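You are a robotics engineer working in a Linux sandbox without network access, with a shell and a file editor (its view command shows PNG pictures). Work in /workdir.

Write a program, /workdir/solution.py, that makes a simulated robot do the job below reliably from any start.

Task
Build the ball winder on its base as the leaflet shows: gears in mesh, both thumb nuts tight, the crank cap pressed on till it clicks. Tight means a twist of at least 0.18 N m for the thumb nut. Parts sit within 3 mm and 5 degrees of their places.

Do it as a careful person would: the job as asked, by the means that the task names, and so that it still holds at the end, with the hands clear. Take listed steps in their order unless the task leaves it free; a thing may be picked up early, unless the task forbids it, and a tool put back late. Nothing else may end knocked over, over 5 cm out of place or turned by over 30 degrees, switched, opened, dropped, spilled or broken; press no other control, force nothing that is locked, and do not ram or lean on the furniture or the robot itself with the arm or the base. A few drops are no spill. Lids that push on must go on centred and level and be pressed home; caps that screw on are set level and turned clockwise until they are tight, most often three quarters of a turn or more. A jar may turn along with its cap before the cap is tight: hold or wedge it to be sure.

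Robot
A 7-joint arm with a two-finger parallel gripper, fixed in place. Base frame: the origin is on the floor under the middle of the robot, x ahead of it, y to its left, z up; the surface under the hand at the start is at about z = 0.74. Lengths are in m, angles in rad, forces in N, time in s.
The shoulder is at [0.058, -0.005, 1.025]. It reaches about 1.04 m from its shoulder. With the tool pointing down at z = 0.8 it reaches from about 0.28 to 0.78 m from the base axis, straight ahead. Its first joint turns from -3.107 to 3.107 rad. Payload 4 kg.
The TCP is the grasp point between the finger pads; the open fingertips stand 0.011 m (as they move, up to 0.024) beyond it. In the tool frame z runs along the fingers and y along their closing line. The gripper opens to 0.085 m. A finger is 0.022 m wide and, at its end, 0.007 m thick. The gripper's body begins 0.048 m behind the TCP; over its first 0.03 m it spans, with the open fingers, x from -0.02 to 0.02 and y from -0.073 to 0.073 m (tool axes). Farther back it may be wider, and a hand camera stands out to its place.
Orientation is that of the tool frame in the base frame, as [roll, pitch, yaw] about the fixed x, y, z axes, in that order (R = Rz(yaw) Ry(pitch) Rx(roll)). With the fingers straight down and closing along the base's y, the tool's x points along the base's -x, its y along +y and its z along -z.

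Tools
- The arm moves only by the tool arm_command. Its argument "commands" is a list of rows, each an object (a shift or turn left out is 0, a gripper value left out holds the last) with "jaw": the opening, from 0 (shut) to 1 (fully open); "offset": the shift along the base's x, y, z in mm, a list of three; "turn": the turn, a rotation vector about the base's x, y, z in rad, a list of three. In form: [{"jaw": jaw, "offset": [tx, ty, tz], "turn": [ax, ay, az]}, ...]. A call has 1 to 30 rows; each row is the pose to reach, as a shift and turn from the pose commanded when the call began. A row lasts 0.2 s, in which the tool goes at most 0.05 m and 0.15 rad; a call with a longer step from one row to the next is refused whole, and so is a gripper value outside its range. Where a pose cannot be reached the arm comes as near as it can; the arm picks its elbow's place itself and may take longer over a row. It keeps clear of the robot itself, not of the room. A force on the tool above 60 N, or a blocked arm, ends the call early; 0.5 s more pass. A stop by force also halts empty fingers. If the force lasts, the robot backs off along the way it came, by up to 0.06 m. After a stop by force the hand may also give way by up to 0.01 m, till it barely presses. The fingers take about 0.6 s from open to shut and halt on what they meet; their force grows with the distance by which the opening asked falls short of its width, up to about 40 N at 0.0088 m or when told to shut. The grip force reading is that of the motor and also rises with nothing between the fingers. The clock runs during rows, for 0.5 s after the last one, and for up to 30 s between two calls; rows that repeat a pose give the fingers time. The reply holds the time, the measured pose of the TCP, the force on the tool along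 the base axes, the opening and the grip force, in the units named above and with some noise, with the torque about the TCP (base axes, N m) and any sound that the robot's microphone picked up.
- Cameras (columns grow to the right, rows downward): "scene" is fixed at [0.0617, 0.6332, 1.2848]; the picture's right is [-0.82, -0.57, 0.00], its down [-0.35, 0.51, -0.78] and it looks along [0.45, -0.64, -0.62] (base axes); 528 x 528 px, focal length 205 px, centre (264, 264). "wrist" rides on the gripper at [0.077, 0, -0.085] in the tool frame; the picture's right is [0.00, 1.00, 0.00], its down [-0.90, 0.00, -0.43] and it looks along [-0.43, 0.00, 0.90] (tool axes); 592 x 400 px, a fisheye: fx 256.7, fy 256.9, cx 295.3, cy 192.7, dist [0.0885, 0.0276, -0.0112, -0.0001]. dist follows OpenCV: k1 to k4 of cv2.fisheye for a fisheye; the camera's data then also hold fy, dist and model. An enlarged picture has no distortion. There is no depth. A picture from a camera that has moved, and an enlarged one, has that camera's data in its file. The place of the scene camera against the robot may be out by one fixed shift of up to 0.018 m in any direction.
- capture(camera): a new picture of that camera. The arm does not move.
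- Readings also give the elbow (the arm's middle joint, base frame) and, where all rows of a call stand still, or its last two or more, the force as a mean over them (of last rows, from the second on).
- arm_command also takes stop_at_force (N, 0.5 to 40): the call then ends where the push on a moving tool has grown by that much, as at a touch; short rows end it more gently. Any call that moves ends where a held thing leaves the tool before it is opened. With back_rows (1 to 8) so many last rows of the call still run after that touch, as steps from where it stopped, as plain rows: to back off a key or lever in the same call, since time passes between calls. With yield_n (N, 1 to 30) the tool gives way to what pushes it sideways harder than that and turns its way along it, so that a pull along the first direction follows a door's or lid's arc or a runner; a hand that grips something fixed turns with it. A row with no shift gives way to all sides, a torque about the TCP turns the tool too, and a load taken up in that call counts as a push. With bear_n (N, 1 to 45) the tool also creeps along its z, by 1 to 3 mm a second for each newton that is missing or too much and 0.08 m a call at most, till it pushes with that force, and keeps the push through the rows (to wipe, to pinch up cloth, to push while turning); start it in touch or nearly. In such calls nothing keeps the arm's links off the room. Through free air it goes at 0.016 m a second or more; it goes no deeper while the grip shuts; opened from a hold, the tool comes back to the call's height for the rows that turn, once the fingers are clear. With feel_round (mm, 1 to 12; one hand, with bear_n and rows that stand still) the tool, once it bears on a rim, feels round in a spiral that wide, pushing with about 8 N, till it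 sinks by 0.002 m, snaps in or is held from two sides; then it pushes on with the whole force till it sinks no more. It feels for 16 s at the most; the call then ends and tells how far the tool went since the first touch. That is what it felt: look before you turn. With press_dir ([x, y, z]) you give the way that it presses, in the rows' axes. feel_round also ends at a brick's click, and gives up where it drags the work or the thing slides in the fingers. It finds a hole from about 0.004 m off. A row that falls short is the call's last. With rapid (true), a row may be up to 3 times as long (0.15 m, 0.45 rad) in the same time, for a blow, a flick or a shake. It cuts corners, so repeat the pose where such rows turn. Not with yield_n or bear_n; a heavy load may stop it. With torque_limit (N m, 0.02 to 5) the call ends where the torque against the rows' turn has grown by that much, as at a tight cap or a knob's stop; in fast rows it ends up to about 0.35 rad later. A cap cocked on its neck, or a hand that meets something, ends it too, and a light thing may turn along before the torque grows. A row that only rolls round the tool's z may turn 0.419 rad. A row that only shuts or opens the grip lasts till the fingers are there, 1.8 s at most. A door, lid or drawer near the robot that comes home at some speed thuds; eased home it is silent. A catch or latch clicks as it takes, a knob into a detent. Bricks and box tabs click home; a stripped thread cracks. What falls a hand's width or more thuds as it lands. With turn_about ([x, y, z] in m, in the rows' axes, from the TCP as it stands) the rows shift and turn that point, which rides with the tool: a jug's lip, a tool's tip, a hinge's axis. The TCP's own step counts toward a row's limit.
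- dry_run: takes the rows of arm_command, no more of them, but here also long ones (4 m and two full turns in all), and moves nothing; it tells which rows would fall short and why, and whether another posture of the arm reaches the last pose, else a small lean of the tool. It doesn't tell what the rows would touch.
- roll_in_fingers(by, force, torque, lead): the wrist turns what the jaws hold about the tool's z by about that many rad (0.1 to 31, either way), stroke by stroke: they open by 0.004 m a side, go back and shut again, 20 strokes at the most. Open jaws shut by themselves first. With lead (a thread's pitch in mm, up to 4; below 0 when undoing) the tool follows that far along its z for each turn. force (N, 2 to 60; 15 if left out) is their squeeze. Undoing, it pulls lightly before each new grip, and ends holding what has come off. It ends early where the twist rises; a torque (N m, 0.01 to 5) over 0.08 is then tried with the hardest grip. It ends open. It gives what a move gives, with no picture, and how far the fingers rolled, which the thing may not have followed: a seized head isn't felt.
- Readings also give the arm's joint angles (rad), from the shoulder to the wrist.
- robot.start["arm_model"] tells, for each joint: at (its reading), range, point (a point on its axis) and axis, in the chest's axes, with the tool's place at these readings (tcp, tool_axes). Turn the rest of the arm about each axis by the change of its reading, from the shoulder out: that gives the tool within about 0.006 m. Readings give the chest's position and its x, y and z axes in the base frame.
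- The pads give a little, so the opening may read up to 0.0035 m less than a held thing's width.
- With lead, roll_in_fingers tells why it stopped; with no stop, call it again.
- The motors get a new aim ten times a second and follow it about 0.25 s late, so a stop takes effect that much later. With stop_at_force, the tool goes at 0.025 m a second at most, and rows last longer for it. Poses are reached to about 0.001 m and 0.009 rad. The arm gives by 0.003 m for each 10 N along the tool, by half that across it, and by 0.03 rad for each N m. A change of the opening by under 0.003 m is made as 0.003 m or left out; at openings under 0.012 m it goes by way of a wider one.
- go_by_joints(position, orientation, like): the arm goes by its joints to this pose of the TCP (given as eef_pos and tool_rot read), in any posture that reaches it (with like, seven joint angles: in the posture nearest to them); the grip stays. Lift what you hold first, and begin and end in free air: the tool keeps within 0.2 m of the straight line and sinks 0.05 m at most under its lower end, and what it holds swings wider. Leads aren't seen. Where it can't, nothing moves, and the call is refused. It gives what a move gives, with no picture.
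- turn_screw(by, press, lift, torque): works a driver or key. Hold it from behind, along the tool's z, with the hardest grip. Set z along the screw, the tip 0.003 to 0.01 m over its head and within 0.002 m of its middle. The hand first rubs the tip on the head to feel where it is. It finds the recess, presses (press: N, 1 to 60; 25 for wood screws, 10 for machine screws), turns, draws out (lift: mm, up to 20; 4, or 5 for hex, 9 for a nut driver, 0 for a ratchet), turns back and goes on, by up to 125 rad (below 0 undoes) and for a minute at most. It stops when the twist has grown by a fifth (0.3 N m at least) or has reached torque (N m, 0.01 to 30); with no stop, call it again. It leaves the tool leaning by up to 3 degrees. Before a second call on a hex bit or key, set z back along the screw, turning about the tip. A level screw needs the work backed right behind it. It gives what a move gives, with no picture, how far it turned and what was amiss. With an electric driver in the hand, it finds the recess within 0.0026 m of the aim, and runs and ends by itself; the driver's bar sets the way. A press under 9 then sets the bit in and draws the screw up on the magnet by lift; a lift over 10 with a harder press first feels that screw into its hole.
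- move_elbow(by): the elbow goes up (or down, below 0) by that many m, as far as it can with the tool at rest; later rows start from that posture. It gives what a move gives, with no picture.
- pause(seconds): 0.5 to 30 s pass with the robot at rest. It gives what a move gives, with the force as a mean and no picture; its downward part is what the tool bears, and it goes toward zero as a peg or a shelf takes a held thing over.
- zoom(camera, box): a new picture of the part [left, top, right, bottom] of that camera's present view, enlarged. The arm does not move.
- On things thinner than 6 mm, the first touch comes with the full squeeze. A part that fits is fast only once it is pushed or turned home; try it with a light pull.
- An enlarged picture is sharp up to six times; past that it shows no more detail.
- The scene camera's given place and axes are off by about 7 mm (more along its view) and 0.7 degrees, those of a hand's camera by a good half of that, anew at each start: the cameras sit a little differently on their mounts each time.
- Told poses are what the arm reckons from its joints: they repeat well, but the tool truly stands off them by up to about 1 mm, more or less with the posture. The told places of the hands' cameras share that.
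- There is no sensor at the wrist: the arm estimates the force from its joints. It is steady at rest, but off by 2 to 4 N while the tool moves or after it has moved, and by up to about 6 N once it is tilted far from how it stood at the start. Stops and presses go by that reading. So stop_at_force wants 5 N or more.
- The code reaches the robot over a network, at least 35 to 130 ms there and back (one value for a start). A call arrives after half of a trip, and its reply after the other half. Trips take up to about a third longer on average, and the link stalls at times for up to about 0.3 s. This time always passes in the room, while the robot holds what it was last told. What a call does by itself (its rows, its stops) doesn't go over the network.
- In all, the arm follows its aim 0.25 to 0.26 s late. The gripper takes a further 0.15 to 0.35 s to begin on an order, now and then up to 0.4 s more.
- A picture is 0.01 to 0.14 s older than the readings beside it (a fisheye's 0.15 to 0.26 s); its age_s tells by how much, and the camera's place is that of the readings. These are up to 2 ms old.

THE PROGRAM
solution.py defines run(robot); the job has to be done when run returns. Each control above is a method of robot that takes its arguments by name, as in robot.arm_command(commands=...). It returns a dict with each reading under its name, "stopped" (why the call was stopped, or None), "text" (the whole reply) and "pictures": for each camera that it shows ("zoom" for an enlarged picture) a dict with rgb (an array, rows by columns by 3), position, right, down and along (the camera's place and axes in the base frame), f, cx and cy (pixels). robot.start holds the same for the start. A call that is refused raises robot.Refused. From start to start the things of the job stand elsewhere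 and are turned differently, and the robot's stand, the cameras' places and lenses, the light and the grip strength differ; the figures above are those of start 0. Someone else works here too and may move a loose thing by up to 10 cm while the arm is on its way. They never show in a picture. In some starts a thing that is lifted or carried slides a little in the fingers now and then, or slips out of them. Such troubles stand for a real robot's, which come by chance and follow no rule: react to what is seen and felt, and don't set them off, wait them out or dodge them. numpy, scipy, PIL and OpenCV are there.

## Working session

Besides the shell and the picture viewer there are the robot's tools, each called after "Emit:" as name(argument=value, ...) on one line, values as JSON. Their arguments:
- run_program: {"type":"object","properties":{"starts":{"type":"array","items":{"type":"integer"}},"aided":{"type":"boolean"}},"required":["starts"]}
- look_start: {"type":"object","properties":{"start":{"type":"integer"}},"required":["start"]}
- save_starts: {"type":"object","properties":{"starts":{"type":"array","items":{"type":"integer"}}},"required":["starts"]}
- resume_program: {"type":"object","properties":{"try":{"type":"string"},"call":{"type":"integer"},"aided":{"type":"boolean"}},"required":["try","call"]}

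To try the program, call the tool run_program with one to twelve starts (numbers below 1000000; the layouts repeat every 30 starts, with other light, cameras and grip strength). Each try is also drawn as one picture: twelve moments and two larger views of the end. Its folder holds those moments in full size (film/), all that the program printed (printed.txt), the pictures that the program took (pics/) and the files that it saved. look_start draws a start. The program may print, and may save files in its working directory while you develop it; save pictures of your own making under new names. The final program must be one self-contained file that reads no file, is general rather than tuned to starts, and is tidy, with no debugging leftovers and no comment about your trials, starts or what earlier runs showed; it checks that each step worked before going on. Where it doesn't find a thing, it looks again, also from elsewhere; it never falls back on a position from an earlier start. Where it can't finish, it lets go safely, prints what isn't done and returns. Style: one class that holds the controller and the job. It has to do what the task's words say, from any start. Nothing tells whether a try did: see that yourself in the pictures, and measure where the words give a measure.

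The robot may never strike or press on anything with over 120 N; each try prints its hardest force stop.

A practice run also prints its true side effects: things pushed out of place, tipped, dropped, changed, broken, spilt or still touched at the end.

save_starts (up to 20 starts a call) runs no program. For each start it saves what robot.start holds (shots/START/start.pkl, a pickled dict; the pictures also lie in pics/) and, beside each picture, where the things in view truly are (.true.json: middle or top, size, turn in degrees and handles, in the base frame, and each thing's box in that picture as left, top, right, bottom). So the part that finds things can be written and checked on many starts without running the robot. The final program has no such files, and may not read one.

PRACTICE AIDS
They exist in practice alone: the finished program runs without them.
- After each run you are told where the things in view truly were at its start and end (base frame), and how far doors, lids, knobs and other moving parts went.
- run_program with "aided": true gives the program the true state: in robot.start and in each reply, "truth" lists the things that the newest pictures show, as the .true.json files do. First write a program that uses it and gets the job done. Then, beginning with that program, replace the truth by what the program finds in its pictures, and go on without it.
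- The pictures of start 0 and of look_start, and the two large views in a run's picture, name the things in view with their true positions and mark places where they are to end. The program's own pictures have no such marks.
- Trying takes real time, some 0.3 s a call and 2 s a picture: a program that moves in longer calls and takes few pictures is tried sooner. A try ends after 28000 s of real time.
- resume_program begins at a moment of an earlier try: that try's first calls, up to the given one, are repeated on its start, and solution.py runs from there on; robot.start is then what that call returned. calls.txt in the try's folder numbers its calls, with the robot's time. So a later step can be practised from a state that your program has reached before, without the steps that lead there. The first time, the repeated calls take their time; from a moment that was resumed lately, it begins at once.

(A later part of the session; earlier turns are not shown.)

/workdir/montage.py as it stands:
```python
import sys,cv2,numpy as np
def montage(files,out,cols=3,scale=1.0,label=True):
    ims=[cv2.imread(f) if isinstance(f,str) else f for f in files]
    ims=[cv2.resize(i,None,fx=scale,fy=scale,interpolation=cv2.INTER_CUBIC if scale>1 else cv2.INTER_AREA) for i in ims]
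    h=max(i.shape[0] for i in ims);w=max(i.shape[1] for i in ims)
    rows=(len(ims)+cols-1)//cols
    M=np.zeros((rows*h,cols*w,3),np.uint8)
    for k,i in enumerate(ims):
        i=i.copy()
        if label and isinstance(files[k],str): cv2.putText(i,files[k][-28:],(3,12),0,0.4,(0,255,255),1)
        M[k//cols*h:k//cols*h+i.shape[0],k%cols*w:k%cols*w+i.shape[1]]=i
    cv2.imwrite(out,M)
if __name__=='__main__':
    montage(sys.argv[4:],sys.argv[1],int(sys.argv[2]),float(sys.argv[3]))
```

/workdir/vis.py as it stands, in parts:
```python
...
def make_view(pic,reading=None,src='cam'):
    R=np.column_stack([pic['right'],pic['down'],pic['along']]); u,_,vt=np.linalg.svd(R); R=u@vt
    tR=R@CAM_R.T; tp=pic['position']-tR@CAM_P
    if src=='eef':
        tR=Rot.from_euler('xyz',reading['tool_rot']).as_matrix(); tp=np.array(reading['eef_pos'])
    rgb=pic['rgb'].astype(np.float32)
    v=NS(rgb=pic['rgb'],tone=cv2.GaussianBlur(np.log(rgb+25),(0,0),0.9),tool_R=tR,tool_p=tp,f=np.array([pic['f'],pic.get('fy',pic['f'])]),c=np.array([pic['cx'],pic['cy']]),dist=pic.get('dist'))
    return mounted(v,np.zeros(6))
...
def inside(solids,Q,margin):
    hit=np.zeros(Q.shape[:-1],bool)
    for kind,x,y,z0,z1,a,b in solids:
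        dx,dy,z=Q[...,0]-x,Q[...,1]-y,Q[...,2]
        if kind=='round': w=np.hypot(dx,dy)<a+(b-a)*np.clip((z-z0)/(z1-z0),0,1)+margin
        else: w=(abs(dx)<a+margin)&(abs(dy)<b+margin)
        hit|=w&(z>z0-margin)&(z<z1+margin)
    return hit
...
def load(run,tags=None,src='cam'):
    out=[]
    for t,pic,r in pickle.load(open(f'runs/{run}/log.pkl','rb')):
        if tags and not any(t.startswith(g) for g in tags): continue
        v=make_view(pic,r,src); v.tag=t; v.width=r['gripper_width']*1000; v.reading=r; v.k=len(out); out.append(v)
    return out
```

View /tmp/m.png

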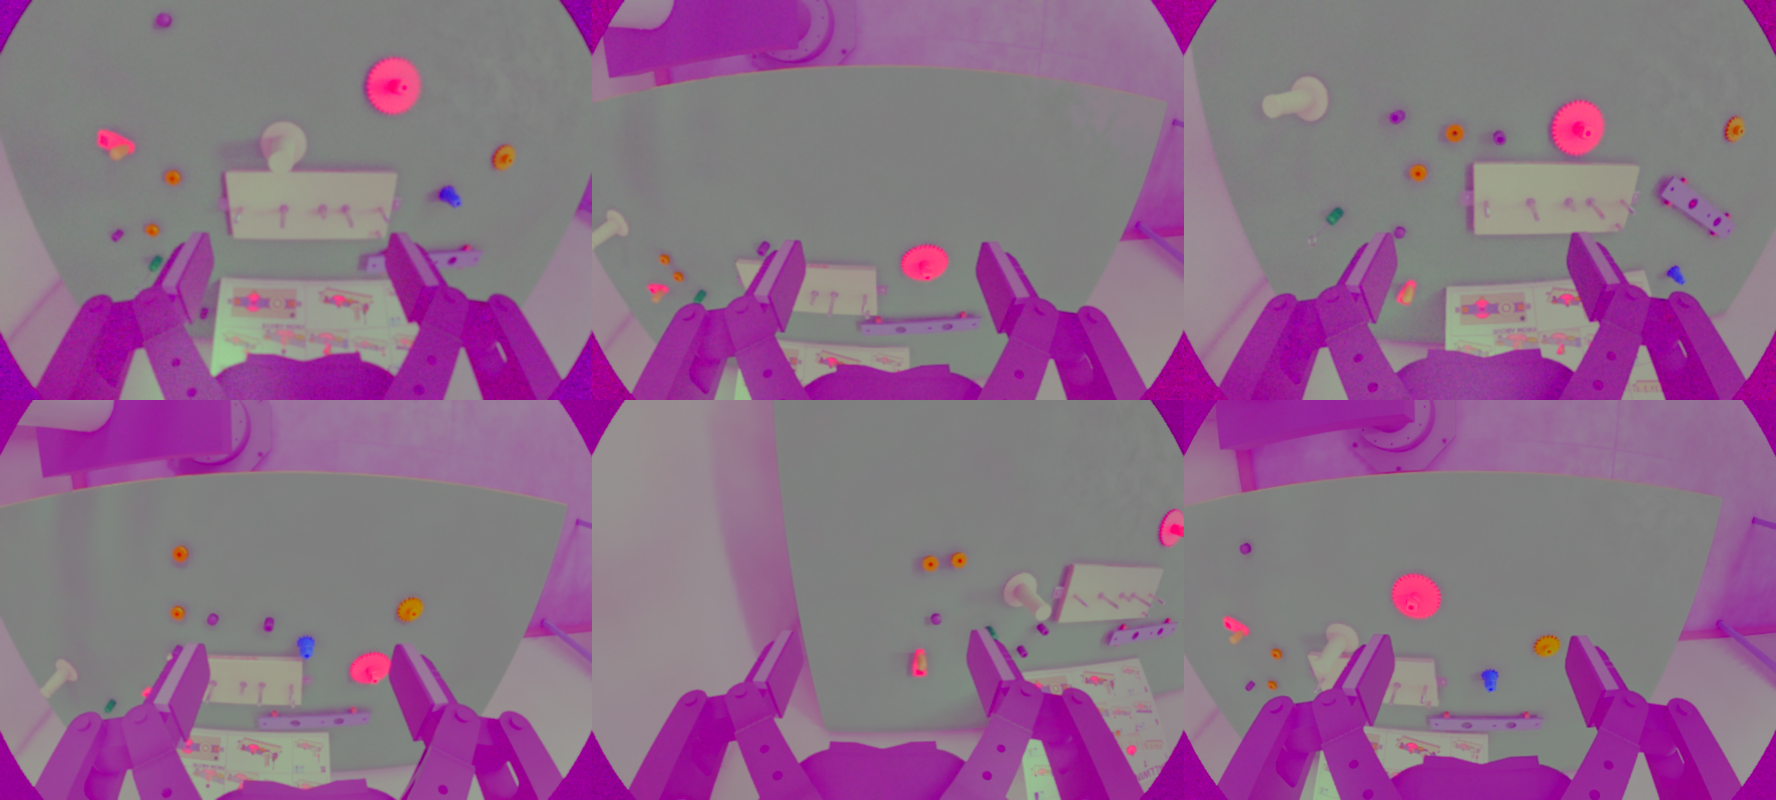

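```bash
mkdir -p /workdir/src; cd /workdir; cat > src/a_geometry.py <<'E'
"""Builds the ball winder on its base, in the order of the leaflet.

Lengths are in mm, angles in rad, poses are 4 x 4 matrices. A part's own frame has its origin in
the middle of its foot, with z up its bore. The winder's frame lies on top of its base, with x to
the right and y to the back as in the leaflet's view from above.
"""
from types import SimpleNamespace as Record

import cv2
import numpy as np
from scipy.spatial.transform import Rotation

PI = np.pi
DEG = PI / 180
UP = np.array([0.0, 0.0, 1.0])
inv = np.linalg.inv
norm = np.linalg.norm


# ---------------------------------------------------------------- poses

def pose(p=(0, 0, 0), turn=(0, 0, 0)):
    """The pose at p, turned by a rotation vector."""
    T = np.eye(4)
    T[:3, :3] = Rotation.from_rotvec(turn).as_matrix()
    T[:3, 3] = p
    return T


def upright(p, yaw=0.0):
    return pose(p, (0, 0, yaw))


def apply(T, points):
    return np.asarray(points, float) @ T[:3, :3].T + T[:3, 3]


def nudged(T, shift=(0, 0, 0), turn=(0, 0, 0)):
    """T shifted, and turned about its own origin, along the world's axes."""
    moved = pose(turn=turn) @ T
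    moved[:3, 3] = T[:3, 3] + shift
    return moved


def turn_between(A, B):
    return Rotation.from_matrix(B[:3, :3] @ A[:3, :3].T).as_rotvec()


def yaw_of(T):
    return np.arctan2(T[1, 0] - T[0, 1], T[0, 0] + T[1, 1])


def lean_of(T):
    return np.arccos(np.clip(T[2, 2], -1, 1))


def wrap(angle, period=2 * PI):
    return (angle + period / 2) % period - period / 2


# ---------------------------------------------------------------- solids

def drum(z0, z1, r0, r1=None, x=0, y=0):
    return ("drum", x, y, z0, z1, r0, r0 if r1 is None else r1)


def box(z0, z1, half_x, half_y, x=0, y=0):
    return ("box", x, y, z0, z1, half_x, half_y)


def bar(z0, z1, half_x, half_y):
    """A long box in six pieces, so that its outline can bend in the fisheye."""
    return [box(z0, z1, half_x / 6 + 0.3, half_y, x=half_x * k / 6) for k in range(-5, 6, 2)]


def gap_to(solids, points):
    """Distance of each point from the nearest solid; below zero inside."""
    gap = np.full(points.shape[:-1], np.inf)
    for form, x, y, z0, z1, a, b in solids:
        dx, dy, z = points[..., 0] - x, points[..., 1] - y, points[..., 2]
        if form == "drum":
            side = np.hypot(dx, dy) - a - (b - a) * np.clip((z - z0) / (z1 - z0), 0, 1)
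        else:
            side = np.maximum(abs(dx) - a, abs(dy) - b)
        gap = np.minimum(gap, np.maximum(side, np.maximum(z0 - z, z - z1)))
    return gap


def skin(solids, step=5.0):
    """Points spread over the surfaces of the solids."""
    points = []
    for form, x, y, z0, z1, a, b in solids:
        if form == "drum":
            rim = np.linspace(0, 2 * PI, max(10, int(2 * PI * max(a, b) / step)), endpoint=False)
            rim, half = np.column_stack([np.cos(rim), np.sin(rim)]), max(a, b)
        else:
            t = np.linspace(-1, 1, int(2 * max(a, b) / step) + 2)
            rim = np.vstack([np.column_stack(c) for s in (-1, 1) for c in ((t, 0 * t + s), (0 * t + s, t))])
            half = min(a, b)
        levels = [(1, t) for t in np.linspace(0, 1, int((z1 - z0) / step) + 2)]
        levels += [(s, 1) for s in np.arange(0, 1, min(1, 1.5 * step / half))]
        for scale, t in levels:
            size = a + (b - a) * t if form == "drum" else np.array([a, b])
            points.append(np.column_stack([rim * size * scale + (x, y), np.full(len(rim), z0 + (z1 - z0) * t)]))
    return np.vstack(points)


def hidden(solids, points, eye, margin):
    """Which points the solids, grown by margin, hide from the eye."""
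    steps = np.concatenate([np.arange(0.7, 12, 0.7), np.arange(12, 140, 2.0)])
    way = (eye - points) / norm(eye - points, axis=1, keepdims=True)
    return (gap_to(solids, points[:, None] + way[:, None] * steps[:, None]) < margin).any(axis=1)


# ---------------------------------------------------------------- edges: rows of place and direction

def ring(r, z, x=0, y=0):
    a = np.linspace(0, 2 * PI, int(np.clip(5 * r, 28, 90)), endpoint=False)
    return np.column_stack([x + r * np.cos(a), y + r * np.sin(a), z + 0 * a, -np.sin(a), np.cos(a), 0 * a])


def line(a, b, count=None, trim=0.08):
    a, b = np.array(a, float), np.array(b, float)
    length = norm(b - a)
    t = np.linspace(trim, 1 - trim, count or int(np.clip(length / 1.5, 3, 50)))[:, None]
    return np.hstack([a + t * (b - a), np.tile((b - a) / length, (len(t), 1))])


def square(half_x, half_y):
    return np.array([[half_x, half_y], [-half_x, half_y], [-half_x, -half_y], [half_x, -half_y]])


def polygon(corners, z):
    return np.vstack([line((*a, z), (*b, z)) for a, b in zip(corners, np.roll(corners, -1, axis=0))])


def flanks(eye, z0, z1, r0, r1=None, x=0, y=0):
    """The two lines at which a drum's side is seen to end."""
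    r1 = r0 if r1 is None else r1
    dx, dy = eye[0] - x, eye[1] - y
    spread = np.arccos(np.clip((r0 + (r1 - r0) * (eye[2] - z0) / (z1 - z0)) / (np.hypot(dx, dy) + 1e-6), -1, 1))
    count = int(np.clip((z1 - z0) / 2, 4, 16))
    return np.vstack([line((x + r0 * np.cos(a), y + r0 * np.sin(a), z0),
                           (x + r1 * np.cos(a), y + r1 * np.sin(a), z1), count)
                      for a in np.arctan2(dy, dx) + np.array([-spread, spread])])


def rounded_block(eye, corners, z0, z1, radius):
    """The outline of a block with rounded edges; its corners run anticlockwise."""
    edges = []
    for a, b in zip(corners, np.roll(corners, -1, axis=0)):
        out = np.array([b[1] - a[1], a[0] - b[0]]) / norm(b - a)
        across = (eye[:2] - a) @ out + radius
        z = z1 - radius if across < radius else z0 + radius
        rise = eye[2] - z
        angle = np.arctan2(rise, across) - np.arccos(radius / np.hypot(across, rise))
        shift, z = out * radius * (np.cos(angle) - 1), z + radius * np.sin(angle)
        edges.append(line((*(a + shift), z), (*(b + shift), z), trim=min(0.3, 4 / norm(b - a))))
    return np.vstack(edges)


def teeth(count, root, tip):
    tooth = [line((root, s * 2.3, 8), (tip, s * 0.95, 8), 2, 0.3) for s in (-1, 1)]
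    tooth.append(line((tip, -1, 8), (tip, 1, 8), 1, 0.5))
    tooth = np.vstack(tooth)
    turns = [upright((0, 0, 0), 2 * PI * k / count) for k in range(count)]
    return np.vstack([np.hstack([apply(T, tooth[:, :3]), apply(T, tooth[:, 3:])]) for T in turns])


def hoop(eye, z, radius, wire):
    a = np.linspace(0, 2 * PI, 28, endpoint=False)
    middle = np.column_stack([radius * np.cos(a), 0 * a, z + radius * np.sin(a)])
    along = np.column_stack([-np.sin(a), 0 * a, np.cos(a)])
    out = np.cross(along, eye - middle)
    out /= norm(out, axis=1, keepdims=True)
    return np.vstack([np.hstack([middle + s * wire * out, along]) for s in (-1, 1)])


# ---------------------------------------------------------------- the kit

BASE_HEIGHT = 16.0
PINS = {"large": (45.1, 0, 54), "middle": (-17.7, 0, 29), "small": (-55.5, 0, 54),
        "right": (115, 0, 43), "left": (-115, 0, 43), "corner": (-118, 47, 18)}
AXLES = ("large", "middle", "small")
CRANK_ARM = np.array([[-13.5, -13.5], [13.5, -13.5], [53, -7.3], [53, 7.3], [13.5, 13.5], [-13.5, 13.5]])
DRIVE_EDGES = np.vstack([ring(4.2, 41), polygon(square(6.8, 6.8), 41), polygon(square(8, 8), 39.5),
                         ring(11.4, 27), ring(12, 26.4)]
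                        + [line((*c, 27), (*c, 39.5)) for c in square(8, 8)])
DRIVE_SOLIDS = [drum(0, 26.6, 12), box(20, 39.8, 8, 8), box(30, 41, 6.8, 6.8)]


def base_edges(eye):
    edges = [rounded_block(eye, square(135, 62), -BASE_HEIGHT, 0, 2)]
    for name, (x, y, top) in PINS.items():
        edges += [ring(2.95 if name in ("left", "right") else 2.8, top, x, y), flanks(eye, 4, top - 3, 4, x=x, y=y)]
        if name in AXLES:
            edges.append(ring(8, 2, x, y))
    return edges


def plate_edges(eye):
    holes = (("left", 4.3), ("right", 4.3), ("middle", 4.2), ("large", 12.5), ("small", 12.5))
    return [polygon(square(128, 20), 5)] + [ring(r, 5, PINS[name][0]) for name, r in holes]


def shape(colour, solids, edges, period=None, painted=None):
    """period: the turn after which it looks the same; painted: its solids that have the colour."""
    painted = solids[:painted]
    return Record(colour=colour, solids=solids, edges=edges, period=period, skin=skin(solids, 4.0),
                  hulls=[skin([s], 12.0) for s in painted], middle=skin(painted).mean(axis=0),
                  height=max(s[4] for s in solids))


SHAPES = {
    "base": shape("white", bar(-BASE_HEIGHT, 0, 134.3, 61.5) + [drum(0, top - 2, 4, x=x, y=y) for x, y, top in PINS.values()]
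                  + [box(-BASE_HEIGHT, -10, 8, 11, x=x) for x in (-142, 142)], base_edges, 2 * PI, painted=6),
    "leaflet": shape("white", [box(-12, 0, 210, 164)], lambda eye: [polygon(square(210, 164), 0)], 2 * PI),
    "plate": shape("grey", bar(0, 5, 127.7, 20), plate_edges, 2 * PI),
    "large": shape("red", [drum(0, 7.9, 40)] + DRIVE_SOLIDS,
                   lambda eye: [teeth(32, 37, 42.1), DRIVE_EDGES, flanks(eye, 9, 26, 12)], PI / 2),
    "cone": shape("white", [drum(0, 4, 34), drum(3, 84, 17.3, 12.9), drum(83, 88, 15, 14)],
                  lambda eye: [ring(34, 0), ring(34, 4), ring(15, 84), ring(14, 88), flanks(eye, 5, 78, 17.2, 13.2)]),
    "middle": shape("yellow", [drum(0, 7.9, 22.5), drum(0, 20.6, 9)],
                    lambda eye: [teeth(18, 19.6, 24.7), ring(4.2, 21), ring(8.4, 21), ring(9, 20.4), flanks(eye, 9, 20, 9)],
                    2 * PI / 18),
    "small": shape("blue", [drum(0, 7.9, 15)] + DRIVE_SOLIDS,
                   lambda eye: [teeth(12, 12.1, 17.2), DRIVE_EDGES, flanks(eye, 9, 26, 12)], PI / 2),
    "crank": shape("red", [box(0, 11.5, 13, 13), box(0, 11.5, 11, 11, x=22), box(0, 11.5, 11, 8, x=41),
                           drum(11, 43, 7, 9, x=44.5), drum(42.5, 48, 9, 4.5, x=44.5)],
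                   lambda eye: [polygon(square(8.25, 8.25), 12), rounded_block(eye, CRANK_ARM, 0, 12, 1.5)], 2 * PI),
    "nut": shape("yellow", [drum(4, 14.5, 12.6), drum(0, 5, 8)],
                 lambda eye: [ring(4.3, 14.5), ring(12.5, 14.4), ring(12.7, 4), flanks(eye, 4, 14, 12.8)]),
    "guide": shape("green", [drum(0, 30, 10), drum(29.5, 35, 10, 5), drum(34, 84, 1.3), box(83, 100, 8, 1)],
                   lambda eye: [ring(10, 0), ring(10, 16.5), ring(10, 30), ring(5, 35), flanks(eye, 1, 29, 10),
                                flanks(eye, 38, 80, 1.5), hoop(eye, 91, 7.5, 1.3)], PI, painted=2),
    "spacer": shape("black", [drum(0, 23.6, 9)],
                    lambda eye: [ring(4.4, 24), ring(8.4, 24), ring(9, 23.4), ring(9, 0.5), flanks(eye, 1, 23, 9)]),
    "cap": shape("black", [drum(0, 10, 10), drum(9, 12.6, 9.4), drum(12, 14.5, 8.5, 3)],
                 lambda eye: [ring(10, 0), ring(10, 10), ring(9.4, 12.6), flanks(eye, 1, 10, 10)]),
}
KIT = {"plate": 1, "large": 1, "cone": 1, "middle": 1, "small": 1, "crank": 1, "nut": 2, "guide": 1, "spacer": 2, "cap": 1}


# ---------------------------------------------------------------- the hand, in the tool's frame

FULL_OPENING = 85.0
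TOLD_MOUNT = pose((76.9, 0, -83.5), (0, -np.arcsin(0.4301), 0)) @ upright((0, 0, 0), PI / 2)


def fingertip(opening):
    """How far the fingertips stand beyond the TCP."""
    return np.sqrt(57.5 ** 2 - (opening / 2 - 5.7) ** 2) - 33


def finger_solids(opening):
    tip, half = fingertip(opening), opening / 2
    return [solid for s in (-1, 1) for solid in (
        box(tip - 37.5, tip, 11, 3.5, y=s * (half + 3.5)),
        box(tip - 37.5, tip - 8, 8, 3.5, y=s * (half + 9)),
        box(tip - 58, tip - 36, 19.5, 9, y=s * (half + 10)),
        box(tip - 58, tip - 36, 14, 17, y=s * (half + 18)),
        box(-66, tip - 56, 19.5, half / 4 + 24, y=s * (0.75 * half + 25)))]


def hand_solids(opening):
    body = [box(-100, -60, 30, 70), drum(-330, -72, 46), box(-130, -84, 15, 22, x=-48)]
    cameras = [box(-135, -74, 38, 20, x=68), box(-180, -140, 40, 50, x=42)]
    return finger_solids(opening) + body + cameras


def pad_edges(opening):
    tip, half = fingertip(opening) - 3, opening / 2
    edges = []
    for s in (-1, 1):
        plain, near, far = s * half, s * (half + 1.6), s * (half + 6.65)
        edges += [line((11, y, tip), (11, y, tip - 34.2), 16) for y in (near, far)]
        edges += [line((11, near, z), (11, far, z), 6, 0.2) for z in (tip, tip - 34.2)]
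        edges += [line((-11, plain, tip - 4), (-11, plain, tip - 34), 16), line((-11, plain, tip), (11, plain, tip), 10, 0.2)]
    return np.vstack(edges)
E
cat > src/b_vision.py <<'E'


# ---------------------------------------------------------------- pictures

def make_view(picture, mount, opening):
    """A picture of the hand's camera, with the pose of the tool and of the camera on its true mount."""
    told = pose(1000 * np.asarray(picture["position"]))
    told[:3, :3] = Rotation.from_matrix(np.column_stack([picture[k] for k in ("right", "down", "along")])).as_matrix()
    tool = told @ inv(TOLD_MOUNT)
    rgb = picture["rgb"].astype(np.float32)
    return Record(rgb=rgb, tone=cv2.GaussianBlur(np.log(rgb + 25), (0, 0), 0.9), tool=tool, camera=tool @ mount,
                  opening=opening, lens=lens_of(picture), size=rgb.shape[1::-1])


def lens_of(picture):
    return Record(focal=np.array([picture["f"], picture.get("fy", picture["f"])]),
                  centre=np.array([picture["cx"], picture["cy"]]), bend=picture.get("dist"))


def bent(lens, angle):
    return angle * np.polyval([*lens.bend[::-1], 1], angle * angle)


def to_pixels(lens, q):
    """Pixels of points given in the camera's frame."""
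    if lens.bend is None:
        return q[..., :2] / np.maximum(q[..., 2:], 1e-3) * lens.focal + lens.centre
    r = np.hypot(q[..., 0], q[..., 1]) + 1e-9
    angle = np.minimum(np.arctan2(r, q[..., 2]), 1.45)
    return q[..., :2] * (bent(lens, angle) / r)[..., None] * lens.focal + lens.centre


def project(view, points):
    return to_pixels(view.lens, apply(inv(view.camera), points))


def on_level(view, pixel, z):
    """The point at height z that a pixel shows, or None above the horizon."""
    d = (np.asarray(pixel) - view.lens.centre) / view.lens.focal
    ray = np.array([*d, 1.0])
    if view.lens.bend is not None:
        angles = np.linspace(0, 1.45, 300)
        angle = np.interp(norm(d), bent(view.lens, angles), angles)
        ray = np.array([*(d / (norm(d) + 1e-9) * np.sin(angle)), np.cos(angle)])
    ray, eye = view.camera[:3, :3] @ ray, view.camera[:3, 3]
    return eye + ray * (z - eye[2]) / ray[2] if ray[2] < -0.25 * norm(ray) else None


def in_frame(view, pixels, margin=4):
    return ((pixels > margin) & (pixels < np.array(view.size) - margin)).all(axis=-1)


def grown(mask, by):
    return cv2.dilate(mask.astype(np.uint8), cv2.getStructuringElement(cv2.MORPH_ELLIPSE, (2 * by + 1,) * 2)) > 0


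def stencil(view, hulls, T):
    """The pixels that convex pieces at the pose T cover."""
    mask = np.zeros(view.size[::-1], np.uint8)
    for hull in hulls:
        pixels = np.clip(project(view, apply(T, hull)), -2000, 2000)
        cv2.fillConvexPoly(mask, cv2.convexHull(np.round(8 * pixels).astype(np.int32)), 1, shift=3)
    return mask > 0


def cover_of(view, solids, T):
    return stencil(view, [skin([s], 15.0) for s in solids], T)


# ---------------------------------------------------------------- finding things by colour and outline

def sort_colours(view):
    """Masks of the kit's colours, judged against the table nearby; 'open' is what can be judged."""
    log = np.log(cv2.GaussianBlur(view.rgb, (0, 0), 0.6) + 8)
    red, blue, light = log[..., 0] - log[..., 1], log[..., 2] - log[..., 1], log[..., 1]
    free = ~grown(cover_of(view, finger_solids(view.opening) + [box(-80, -58, 30, 45)], view.tool), 6)
    if view.lens.bend is not None:
        v, u = np.indices(light.shape)
        free &= np.hypot(u - view.lens.centre[0], v - view.lens.centre[1]) < 315
    greenness = -(red + blue)
    lit = free & (light > 3.8)
    greenish = lit & (greenness > 0.75 * np.percentile(greenness[lit], 90)) & (red < 0)
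    if not greenish.any():
        greenish = lit
    table = lit & (np.hypot(red - np.median(red[greenish]), blue - np.median(blue[greenish])) < 0.08)

    def against_table(x):
        sums = cv2.resize(np.dstack([x * table, table]).astype(np.float32), None, fx=1 / 8, fy=1 / 8, interpolation=cv2.INTER_AREA)
        sums = cv2.GaussianBlur(sums, (0, 0), 4) + 0.002 * sums.mean(axis=(0, 1)) + 1e-9
        return x - cv2.resize(sums[..., 0] / sums[..., 1], view.size)

    red, blue, light = against_table(red), against_table(blue), against_table(light)
    table = free & (np.hypot(red, blue) < 0.09)
    solid = cv2.morphologyEx(table.astype(np.uint8), cv2.MORPH_OPEN, np.ones((7, 7), np.uint8))
    count, labels, stats, _ = cv2.connectedComponentsWithStats(solid)
    areas = stats[1:, cv2.CC_STAT_AREA]
    top = np.zeros_like(solid)
    if count > 1:
        wide = np.isin(labels, 1 + np.flatnonzero(areas > 0.05 * areas.max()))
        cv2.fillConvexPoly(top, cv2.convexHull(cv2.findNonZero(wide.astype(np.uint8))), 1)
    plain = (red > 0.05) & (red < 0.3)
    return {"open": free & (top > 0), "table": table,
            "white": plain & (red > 0.09) & (blue > -0.06) & (blue < 0.17) & (light > -0.12),
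            "grey": (red > 0.03) & (red < 0.24) & (blue > 0.15) & (blue < 0.4) & (light > -0.85),
            "black": (red > -0.05) & (red < 0.3) & (blue > 0.03) & (blue < 0.32) & (light < -0.58),
            "red": (red > 0.3) & (blue > -0.3 - 0.1 * red) & ((red > 0.5) | (light > -0.1)),
            "yellow": (red > 0.14) & (red < 0.7) & (blue < -0.24),
            "blue": (red < -0.08) & (blue > 0.28),
            "green": (red < -0.2) & (blue < 0.02)}


def match_outline(view, colours, kind, T, reach):
    """Slides a part's outline over its colour, up to reach pixels. Gives a score up to 1 and the pose."""
    form = SHAPES[kind]
    inner = stencil(view, form.hulls, T)
    if inner.sum() < 12:
        return -1.0, T
    band = int(np.clip(np.sqrt(inner.sum()) / 8, 2, 6))
    x, y, w, h = cv2.boundingRect(inner.astype(np.uint8))
    pad = band + 1 + reach

    def cut(mask, margin):
        return np.pad(mask, pad)[y + pad - margin:y + h + pad + margin, x + pad - margin:x + w + pad + margin]

    inner = cut(inner, band + 1)
    outer = grown(inner, band + 1) & ~grown(inner, 1)

    def share(mask, area):
        window = cut(mask & colours["open"], pad).astype(np.float32)
        return cv2.matchTemplate(window, area.astype(np.float32), cv2.TM_CCORR) / area.sum()

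    colour = colours[form.colour]
    seen_in, seen_out = share(colours["open"], inner), share(colours["open"], outer)
    score = share(colour, inner) / (seen_in + 0.02) - share(colour, outer) / (seen_out + 0.02)
    score *= np.minimum(1, 0.45 + 0.7 * seen_in) * np.minimum(1, 0.4 + 1.2 * share(colours["table"], outer) / (seen_out + 0.02))
    row, column = np.unravel_index(score.argmax(), score.shape)
    middle = apply(T, form.middle)
    found = on_level(view, project(view, middle) + (column - reach, row - reach), middle[2])
    return (-1.0, T) if found is None else (float(score.max()), nudged(T, found - middle))


def find_outlines(view, colours, kind, stances, turns):
    """All places where a part may be, in any of the stances (poses at the origin) and turns: (score, pose)."""
    form = SHAPES[kind]
    mask = (colours[form.colour] & colours["open"]).astype(np.uint8)
    mask = cv2.morphologyEx(mask, cv2.MORPH_OPEN, np.ones((3, 3), np.uint8))
    _, _, stats, centres = cv2.connectedComponentsWithStats(cv2.morphologyEx(mask, cv2.MORPH_CLOSE, np.ones((3, 3), np.uint8)))
    step, found = 2 * PI / turns, []
    for (_, _, w, h, area), centre in zip(stats[1:], centres[1:]):
        options = []
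        for stance in stances:
            middle = on_level(view, centre, apply(stance, form.middle)[2])
            if middle is None or area < 10:
                continue
            poses = [nudged(stance, turn=(0, 0, k * step)) for k in range(turns)]
            poses = [nudged(T, middle - apply(T, form.middle)) for T in poses]
            expected = stencil(view, form.hulls, poses[0]).sum()
            if 0.25 * expected < area < 4 * expected:
                reach = 3 + max(w, h) // 3
                options += [match_outline(view, colours, kind, T, reach) for T in poses]
        if options:
            score, T = max(options, key=lambda o: o[0])
            for fine in (step / 2, step / 4, step / 8) if turns > 1 else (0,):
                middle = apply(T, form.middle)
                poses = [nudged(T, turn=(0, 0, a)) for a in {-fine, 0, fine}]
                score, T = max((match_outline(view, colours, kind, nudged(P, middle - apply(P, form.middle)), 4)
                                for P in poses), key=lambda o: o[0])
            found.append((score, T))
    return sorted(found, key=lambda o: -o[0])


# ---------------------------------------------------------------- fitting a part's edges

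def visible_edges(view, kind, T, blockers):
    """A part's edges that the view shows, in the part's frame. blockers: (solids, pose, margin)."""
    form, eye = SHAPES[kind], view.camera[:3, 3]
    edges = np.vstack(form.edges(apply(inv(T), eye)))
    edges = edges[in_frame(view, project(view, apply(T, edges[:, :3])))]
    teeth_clear = [drum(0, 7.9, s[5] - 3) if s[4] == 7.9 else s for s in form.solids]
    for solids, B, margin in [(teeth_clear, T, -0.25)] + blockers:
        edges = edges[~hidden(solids, apply(inv(B) @ T, edges[:, :3]), apply(inv(B), eye), margin)]
    return edges


def pixels_and_normals(view, T, edges):
    pixels = project(view, apply(T, edges[:, :3]))
    along = project(view, apply(T, edges[:, :3] + 0.1 * edges[:, 3:])) - pixels
    return pixels, along[:, ::-1] * (1, -1) / (norm(along, axis=1, keepdims=True) + 1e-9)


def contrast_across(view, pixels, normals, reach):
    """The contrast along each normal, every half pixel out to reach."""
    offsets = np.arange(-reach - 1, reach + 1.25, 0.5)
    profile = 0
    for side in (-1.5, 0, 1.5):
        places = (pixels + side * normals[:, ::-1] * (1, -1))[:, None] + normals[:, None] * offsets[:, None]
        profile = profile + cv2.remap(view.tone, places.astype(np.float32), None, cv2.INTER_LINEAR,
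                                      borderMode=cv2.BORDER_REPLICATE)
    return offsets[2:-2], norm(profile[:, 4:] - profile[:, :-4], axis=2) / 6


def pair_edges(view, T, edges, reach):
    """For each edge point the picture's edge nearby: its pixel, its normal and a weight (0 for none)."""
    pixels, normals = pixels_and_normals(view, T, edges)
    offsets, contrast = contrast_across(view, pixels, normals, reach)
    before, here, after = contrast[:, :-2], contrast[:, 1:-1], contrast[:, 2:]
    merit = ((here >= before) & (here > after) & (here > 0.012)) * np.sqrt(here) * np.exp(-(offsets[1:-1] / reach) ** 2)
    best = (np.arange(len(edges)), merit.argmax(axis=1))
    a, b, c = before[best], here[best], after[best]
    shift = offsets[1:-1][best[1]] + 0.25 * np.clip((a - c) / np.minimum(a - 2 * b + c, -1e-9), -1, 1)
    return pixels + normals * shift[:, None], normals, (merit[best] > 0) * np.minimum(b / 0.05, 1)


def solve(misfit, x, sigma, weights, scale):
    """One robust Gauss-Newton step on x, which a prior of width sigma draws to zero."""
    at_x = misfit(x)
    slopes = np.column_stack([(misfit(x + 0.01 * s) - at_x) / 0.01 for s in np.diag(sigma)])
    step = np.zeros(len(x))
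    for k in range(8):
        w = 0.25 * weights / (1 + ((at_x + slopes @ step) / (scale * (3 if k < 2 else 1))) ** 2) ** 2
        step = -np.linalg.solve(slopes.T @ (slopes * w[:, None]) + np.eye(len(x)), slopes.T @ (w * at_x) + x / sigma)
    return x + step * sigma


def search_edges(view, kind, poses, shifts, blockers):
    """The pose, out of poses and shifts of them, whose edges meet most contrast. Gives (score, pose)."""
    best = (-1.0, poses[0])
    for T in poses:
        edges = visible_edges(view, kind, T, blockers)
        if len(edges) < 20:
            continue
        points = apply(T, edges[:, :3])
        pixels, normals = pixels_and_normals(view, T, edges)
        slopes = np.column_stack([((project(view, points + axis) - pixels) * normals).sum(axis=1) for axis in np.eye(3)])
        across = shifts @ slopes.T
        reach = int(abs(across).max()) + 2
        _, contrast = contrast_across(view, pixels, normals, reach)
        merit = contrast / (contrast + 0.03)
        merit = cv2.blur(merit, (3, 1)) - 0.5 * cv2.blur(merit, (21, 1))
        scores = merit[np.arange(len(edges)), np.round(2 * (across + reach)).astype(int)].mean(axis=1)
        if scores.max() > best[0]:
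            best = (float(scores.max()), nudged(T, shifts[scores.argmax()]))
    return best


def grid(step, *spans):
    """Shifts on a grid; each span is a vector out to which it goes both ways."""
    lines = [np.linspace(-1, 1, 2 * int(np.ceil(norm(s) / step)) + 1) for s in spans]
    return np.stack(np.meshgrid(*lines), axis=-1).reshape(-1, len(spans)) @ np.array(spans, float)


def fit_edges(view, kind, T, sigma, blockers, prior=None, axes=np.eye(3), reaches=(4, 3, 2, 2)):
    """Refines a pose; sigma bounds shift and turn along axes from the prior. Gives (share of edges met, pose)."""
    prior = T if prior is None else prior
    sigma = np.maximum(sigma, 1e-5)
    x = np.concatenate([axes.T @ (T[:3, 3] - prior[:3, 3]), axes.T @ turn_between(prior, T)])

    def placed(x):
        return nudged(prior, axes @ x[:3], axes @ x[3:])

    for reach in reaches:
        edges = visible_edges(view, kind, placed(x), blockers)
        if len(edges) < 20:
            return 0.0, T
        targets, normals, weights = pair_edges(view, placed(x), edges, reach)

        def misfit(x):
            return ((project(view, apply(placed(x), edges[:, :3])) - targets) * normals).sum(axis=1)

        x = solve(misfit, x, sigma, weights, 0.35 * reach)
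    return float(np.mean((abs(misfit(x)) < 1) & (weights > 0))), placed(x)


def fit_mount(views, bases):
    """The camera's true mount and the base's pose, from views with the base's pose as each shows it."""
    middle = np.mean([T[:3, 3] for T in bases], axis=0)
    heading = np.angle(sum(np.exp(1j * yaw_of(T)) for T in bases))
    x, sigma = np.zeros(10), np.array([5, 5, 5, 0.01, 0.01, 0.01, 10, 10, 5, 0.05])

    def unpack(x):
        return nudged(TOLD_MOUNT, x[:3], x[3:6]), upright(middle + x[6:9], heading + x[9])

    for number, reach in enumerate((2, 2, 6, 4, 3, 2, 2)):
        pairs = []
        for view, base in zip(views, bases):
            if number > 1:
                view.camera, base = view.tool @ unpack(x)[0], unpack(x)[1]
                pads = pad_edges(view.opening)
                pads = pads[in_frame(view, project(view, apply(view.tool, pads[:, :3])))]
                if len(pads):
                    pairs.append((view, False, pads, *pair_edges(view, view.tool, pads, reach + 1)))
            edges = visible_edges(view, "base", base, [(finger_solids(view.opening), view.tool, 5)])
            pairs.append((view, True, edges, *pair_edges(view, base, edges, reach)))

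        def misfit(x):
            mount, base = unpack(x)
            parts = []
            for view, on_base, edges, targets, normals, _ in pairs:
                seen = inv(view.tool @ mount) @ (base if on_base else view.tool)
                parts.append(((to_pixels(view.lens, apply(seen, edges[:, :3])) - targets) * normals).sum(axis=1))
            return np.concatenate(parts)

        weights = np.concatenate([pair[-1] for pair in pairs])
        x = solve(misfit, x, sigma, weights, 20 if number == 0 else 0.35 * reach)
    return (float(np.mean((abs(misfit(x)) < 1) & (weights > 0))), *unpack(x))
E
cat > dev.py <<'E'
import pickle,json,glob,os,time
exec(open('/workdir/src/a_geometry.py').read()+open('/workdir/src/b_vision.py').read())
from montage import montage
np.set_printoptions(precision=2,suppress=True,linewidth=200)
TRUE={'large gear':'large','middle gear':'middle','small gear':'small','bridge plate':'plate','spacer':'spacer','crank':'crank','winding cone':'cone','yarn guide':'guide','thumb nut':'nut','crank cap':'cap','leaflet':'leaflet'}
def bgr(v): return cv2.cvtColor(v.rgb.astype(np.uint8),cv2.COLOR_RGB2BGR)
def truth(s):
    T={}
    for c in('scene','wrist'):
        for x in json.load(open(f'/workdir/shots/{s}/pics/000_{c}.true.json'))['things']:
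            if x['name'] in TRUE: T[(TRUE[x['name']],tuple(x['centre']))]=x
    return [(k[0],np.array(k[1])*1000,x['yaw']) for k,x in T.items()]
E
cat > t_find.py <<'E'
exec(open('dev.py').read())
print(TOLD_MOUNT)
ims=[]
for s in range(40):
    d=pickle.load(open(f'shots/{s}/start.pkl','rb')); v=make_view(d['pictures']['wrist'],TOLD_MOUNT,85); t0=time.time(); C=sort_colours(v)
    f=find_outlines(v,C,'base',[pose((0,0,756))],36)
    L=[(c[:2],y) for k,c,y in truth(s) if k=='leaflet']
    print(s,[(round(a,2),T[:2,3].round(),round(wrap(yaw_of(T)+PI/2,PI)/DEG-90,1)) for a,T in f[:2]],L,round(time.time()-t0,1))
    if s in(0,2,8,9,12,24):
        im=bgr(v)//3
        for c,col in dict(white=(255,255,255),grey=(200,150,150),black=(255,0,255),red=(0,0,255),yellow=(0,255,255),blue=(255,0,0),green=(0,255,0)).items(): im[C[c]&C['open']]=col
        im[~C['open']]=bgr(v)[~C['open']]//2+[40,0,40]
        ims.append(im)
montage(ims,'/tmp/m.png',3)
E
python3 t_find.py | sed 's/np.float64//g;s/array//g'
```

```text
[[  0.    -0.9   -0.43  76.9 ]
 [  1.     0.     0.     0.  ]
 [  0.    -0.43   0.9  -83.5 ]
 [  0.     0.     0.     1.  ]]
0 [(0.92, ([586., 145.]), (-90.0)), (0.58, ([855.,  53.]), (-90.0))] [(([884., 150.]), -90.0)] 2.2
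1 [(0.84, ([637., 151.]), (-91.3))] [] 1.0
2 [(0.88, ([ 486., -413.]), (-135.0)), (0.7, ([ 754., -501.]), (-133.8))] [] 1.4
3 [(0.86, ([631., 104.]), (-90.0)), (0.53, ([866., 110.]), (-91.3))] [(([907., 133.]), -91.0)] 2.0
4 [(0.96, ([579.,  -5.]), (-90.0)), (0.66, ([826.,  54.]), (-91.3))] [(([865.,  -7.]), -91.0)] 2.3
5 [(0.88, ([585., -91.]), (-90.0))] [] 0.8
6 [(0.91, ([642.,  47.]), (-90.0)), (0.7, ([896., 141.]), (-88.8))] [] 1.5
7 [(0.92, ([590., 107.]), (-90.0)), (0.58, ([833.,  26.]), (-91.3))] [] 1.8
8 [(0.76, ([586., 199.]), (-91.3))] [] 0.7
9 [(0.92, ([583., 152.]), (-90.0)), (0.77, ([840.,  88.]), (-86.2))] [] 1.9
10 [(0.91, ([644., -51.]), (-90.0)), (0.68, ([894., -67.]), (-92.5))] [] 1.5
11 [(0.84, ([836., 176.]), (-91.3)), (0.82, ([582.,  50.]), (-91.3))] [] 1.6
12 [] [] 0.1
13 [(0.68, ([712., 216.]), (-2.5))] [] 0.6
14 [(0.83, ([639.,   2.]), (-90.0))] [] 1.0
15 [(0.93, ([584.,  -2.]), (-90.0)), (0.64, ([926., 152.]), (-176.2))] [] 1.6
16 [(0.93, ([586., 144.]), (-90.0)), (0.52, ([901., -31.]), (-3.8))] [] 1.6
17 [(0.94, ([590., 203.]), (-90.0)), (0.61, ([835., 232.]), (-87.5))] [] 1.5
18 [(0.91, ([583., 102.]), (-88.8)), (0.66, ([913., 260.]), (-176.2))] [] 1.4
19 [(0.78, ([632., -53.]), (-90.0))] [] 0.8
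20 [(0.92, ([583., 104.]), (-88.8)), (0.58, ([838., 140.]), (-92.5))] [] 1.9
21 [(0.88, ([590., 200.]), (-90.0))] [] 0.8
22 [(0.84, ([585.,  -1.]), (-90.0))] [] 1.1
23 [(0.91, ([631., -50.]), (-90.0)), (0.79, ([892.,  27.]), (-88.8))] [] 1.6
24 [(0.83, ([572., 203.]), (-87.5)), (0.67, ([855., 388.]), (-128.7))] [] 1.2
25 [(0.91, ([587., 152.]), (-88.8))] [] 1.0
26 [(0.92, ([626., 100.]), (-91.3))] [] 1.1
27 [(0.9, ([582., 199.]), (-88.8))] [] 1.1
28 [(0.88, ([585., -92.]), (-91.3))] [] 0.7
29 [(0.86, ([632., -55.]), (-90.0))] [] 0.8
30 [(0.6, ([652., 222.]), (-180.0))] [] 0.6
31 [(0.91, ([635., 144.]), (-88.8))] [] 1.1
32 [(0.85, ([ 477., -413.]), (-135.0))] [] 1.3
33 [(0.5, ([706., 169.]), (-1.2))] [] 0.6
34 [(0.91, ([588., -13.]), (-90.0)), (0.72, ([920., 132.]), (-2.5))] [] 1.6
35 [(0.91, ([ 579., -103.]), (-90.0)), (0.78, ([918.,  39.]), (-1.2))] [] 1.3
36 [] [] 0.1
37 [(0.94, ([577., 111.]), (-90.0)), (0.63, ([899., -35.]), (-1.2))] [] 2.2
38 [(0.96, ([585., 198.]), (-90.0)), (0.59, ([851., 198.]), (-90.0))] [] 1.9
39 [(0.91, ([584., 154.]), (-90.0))] [] 0.7
```

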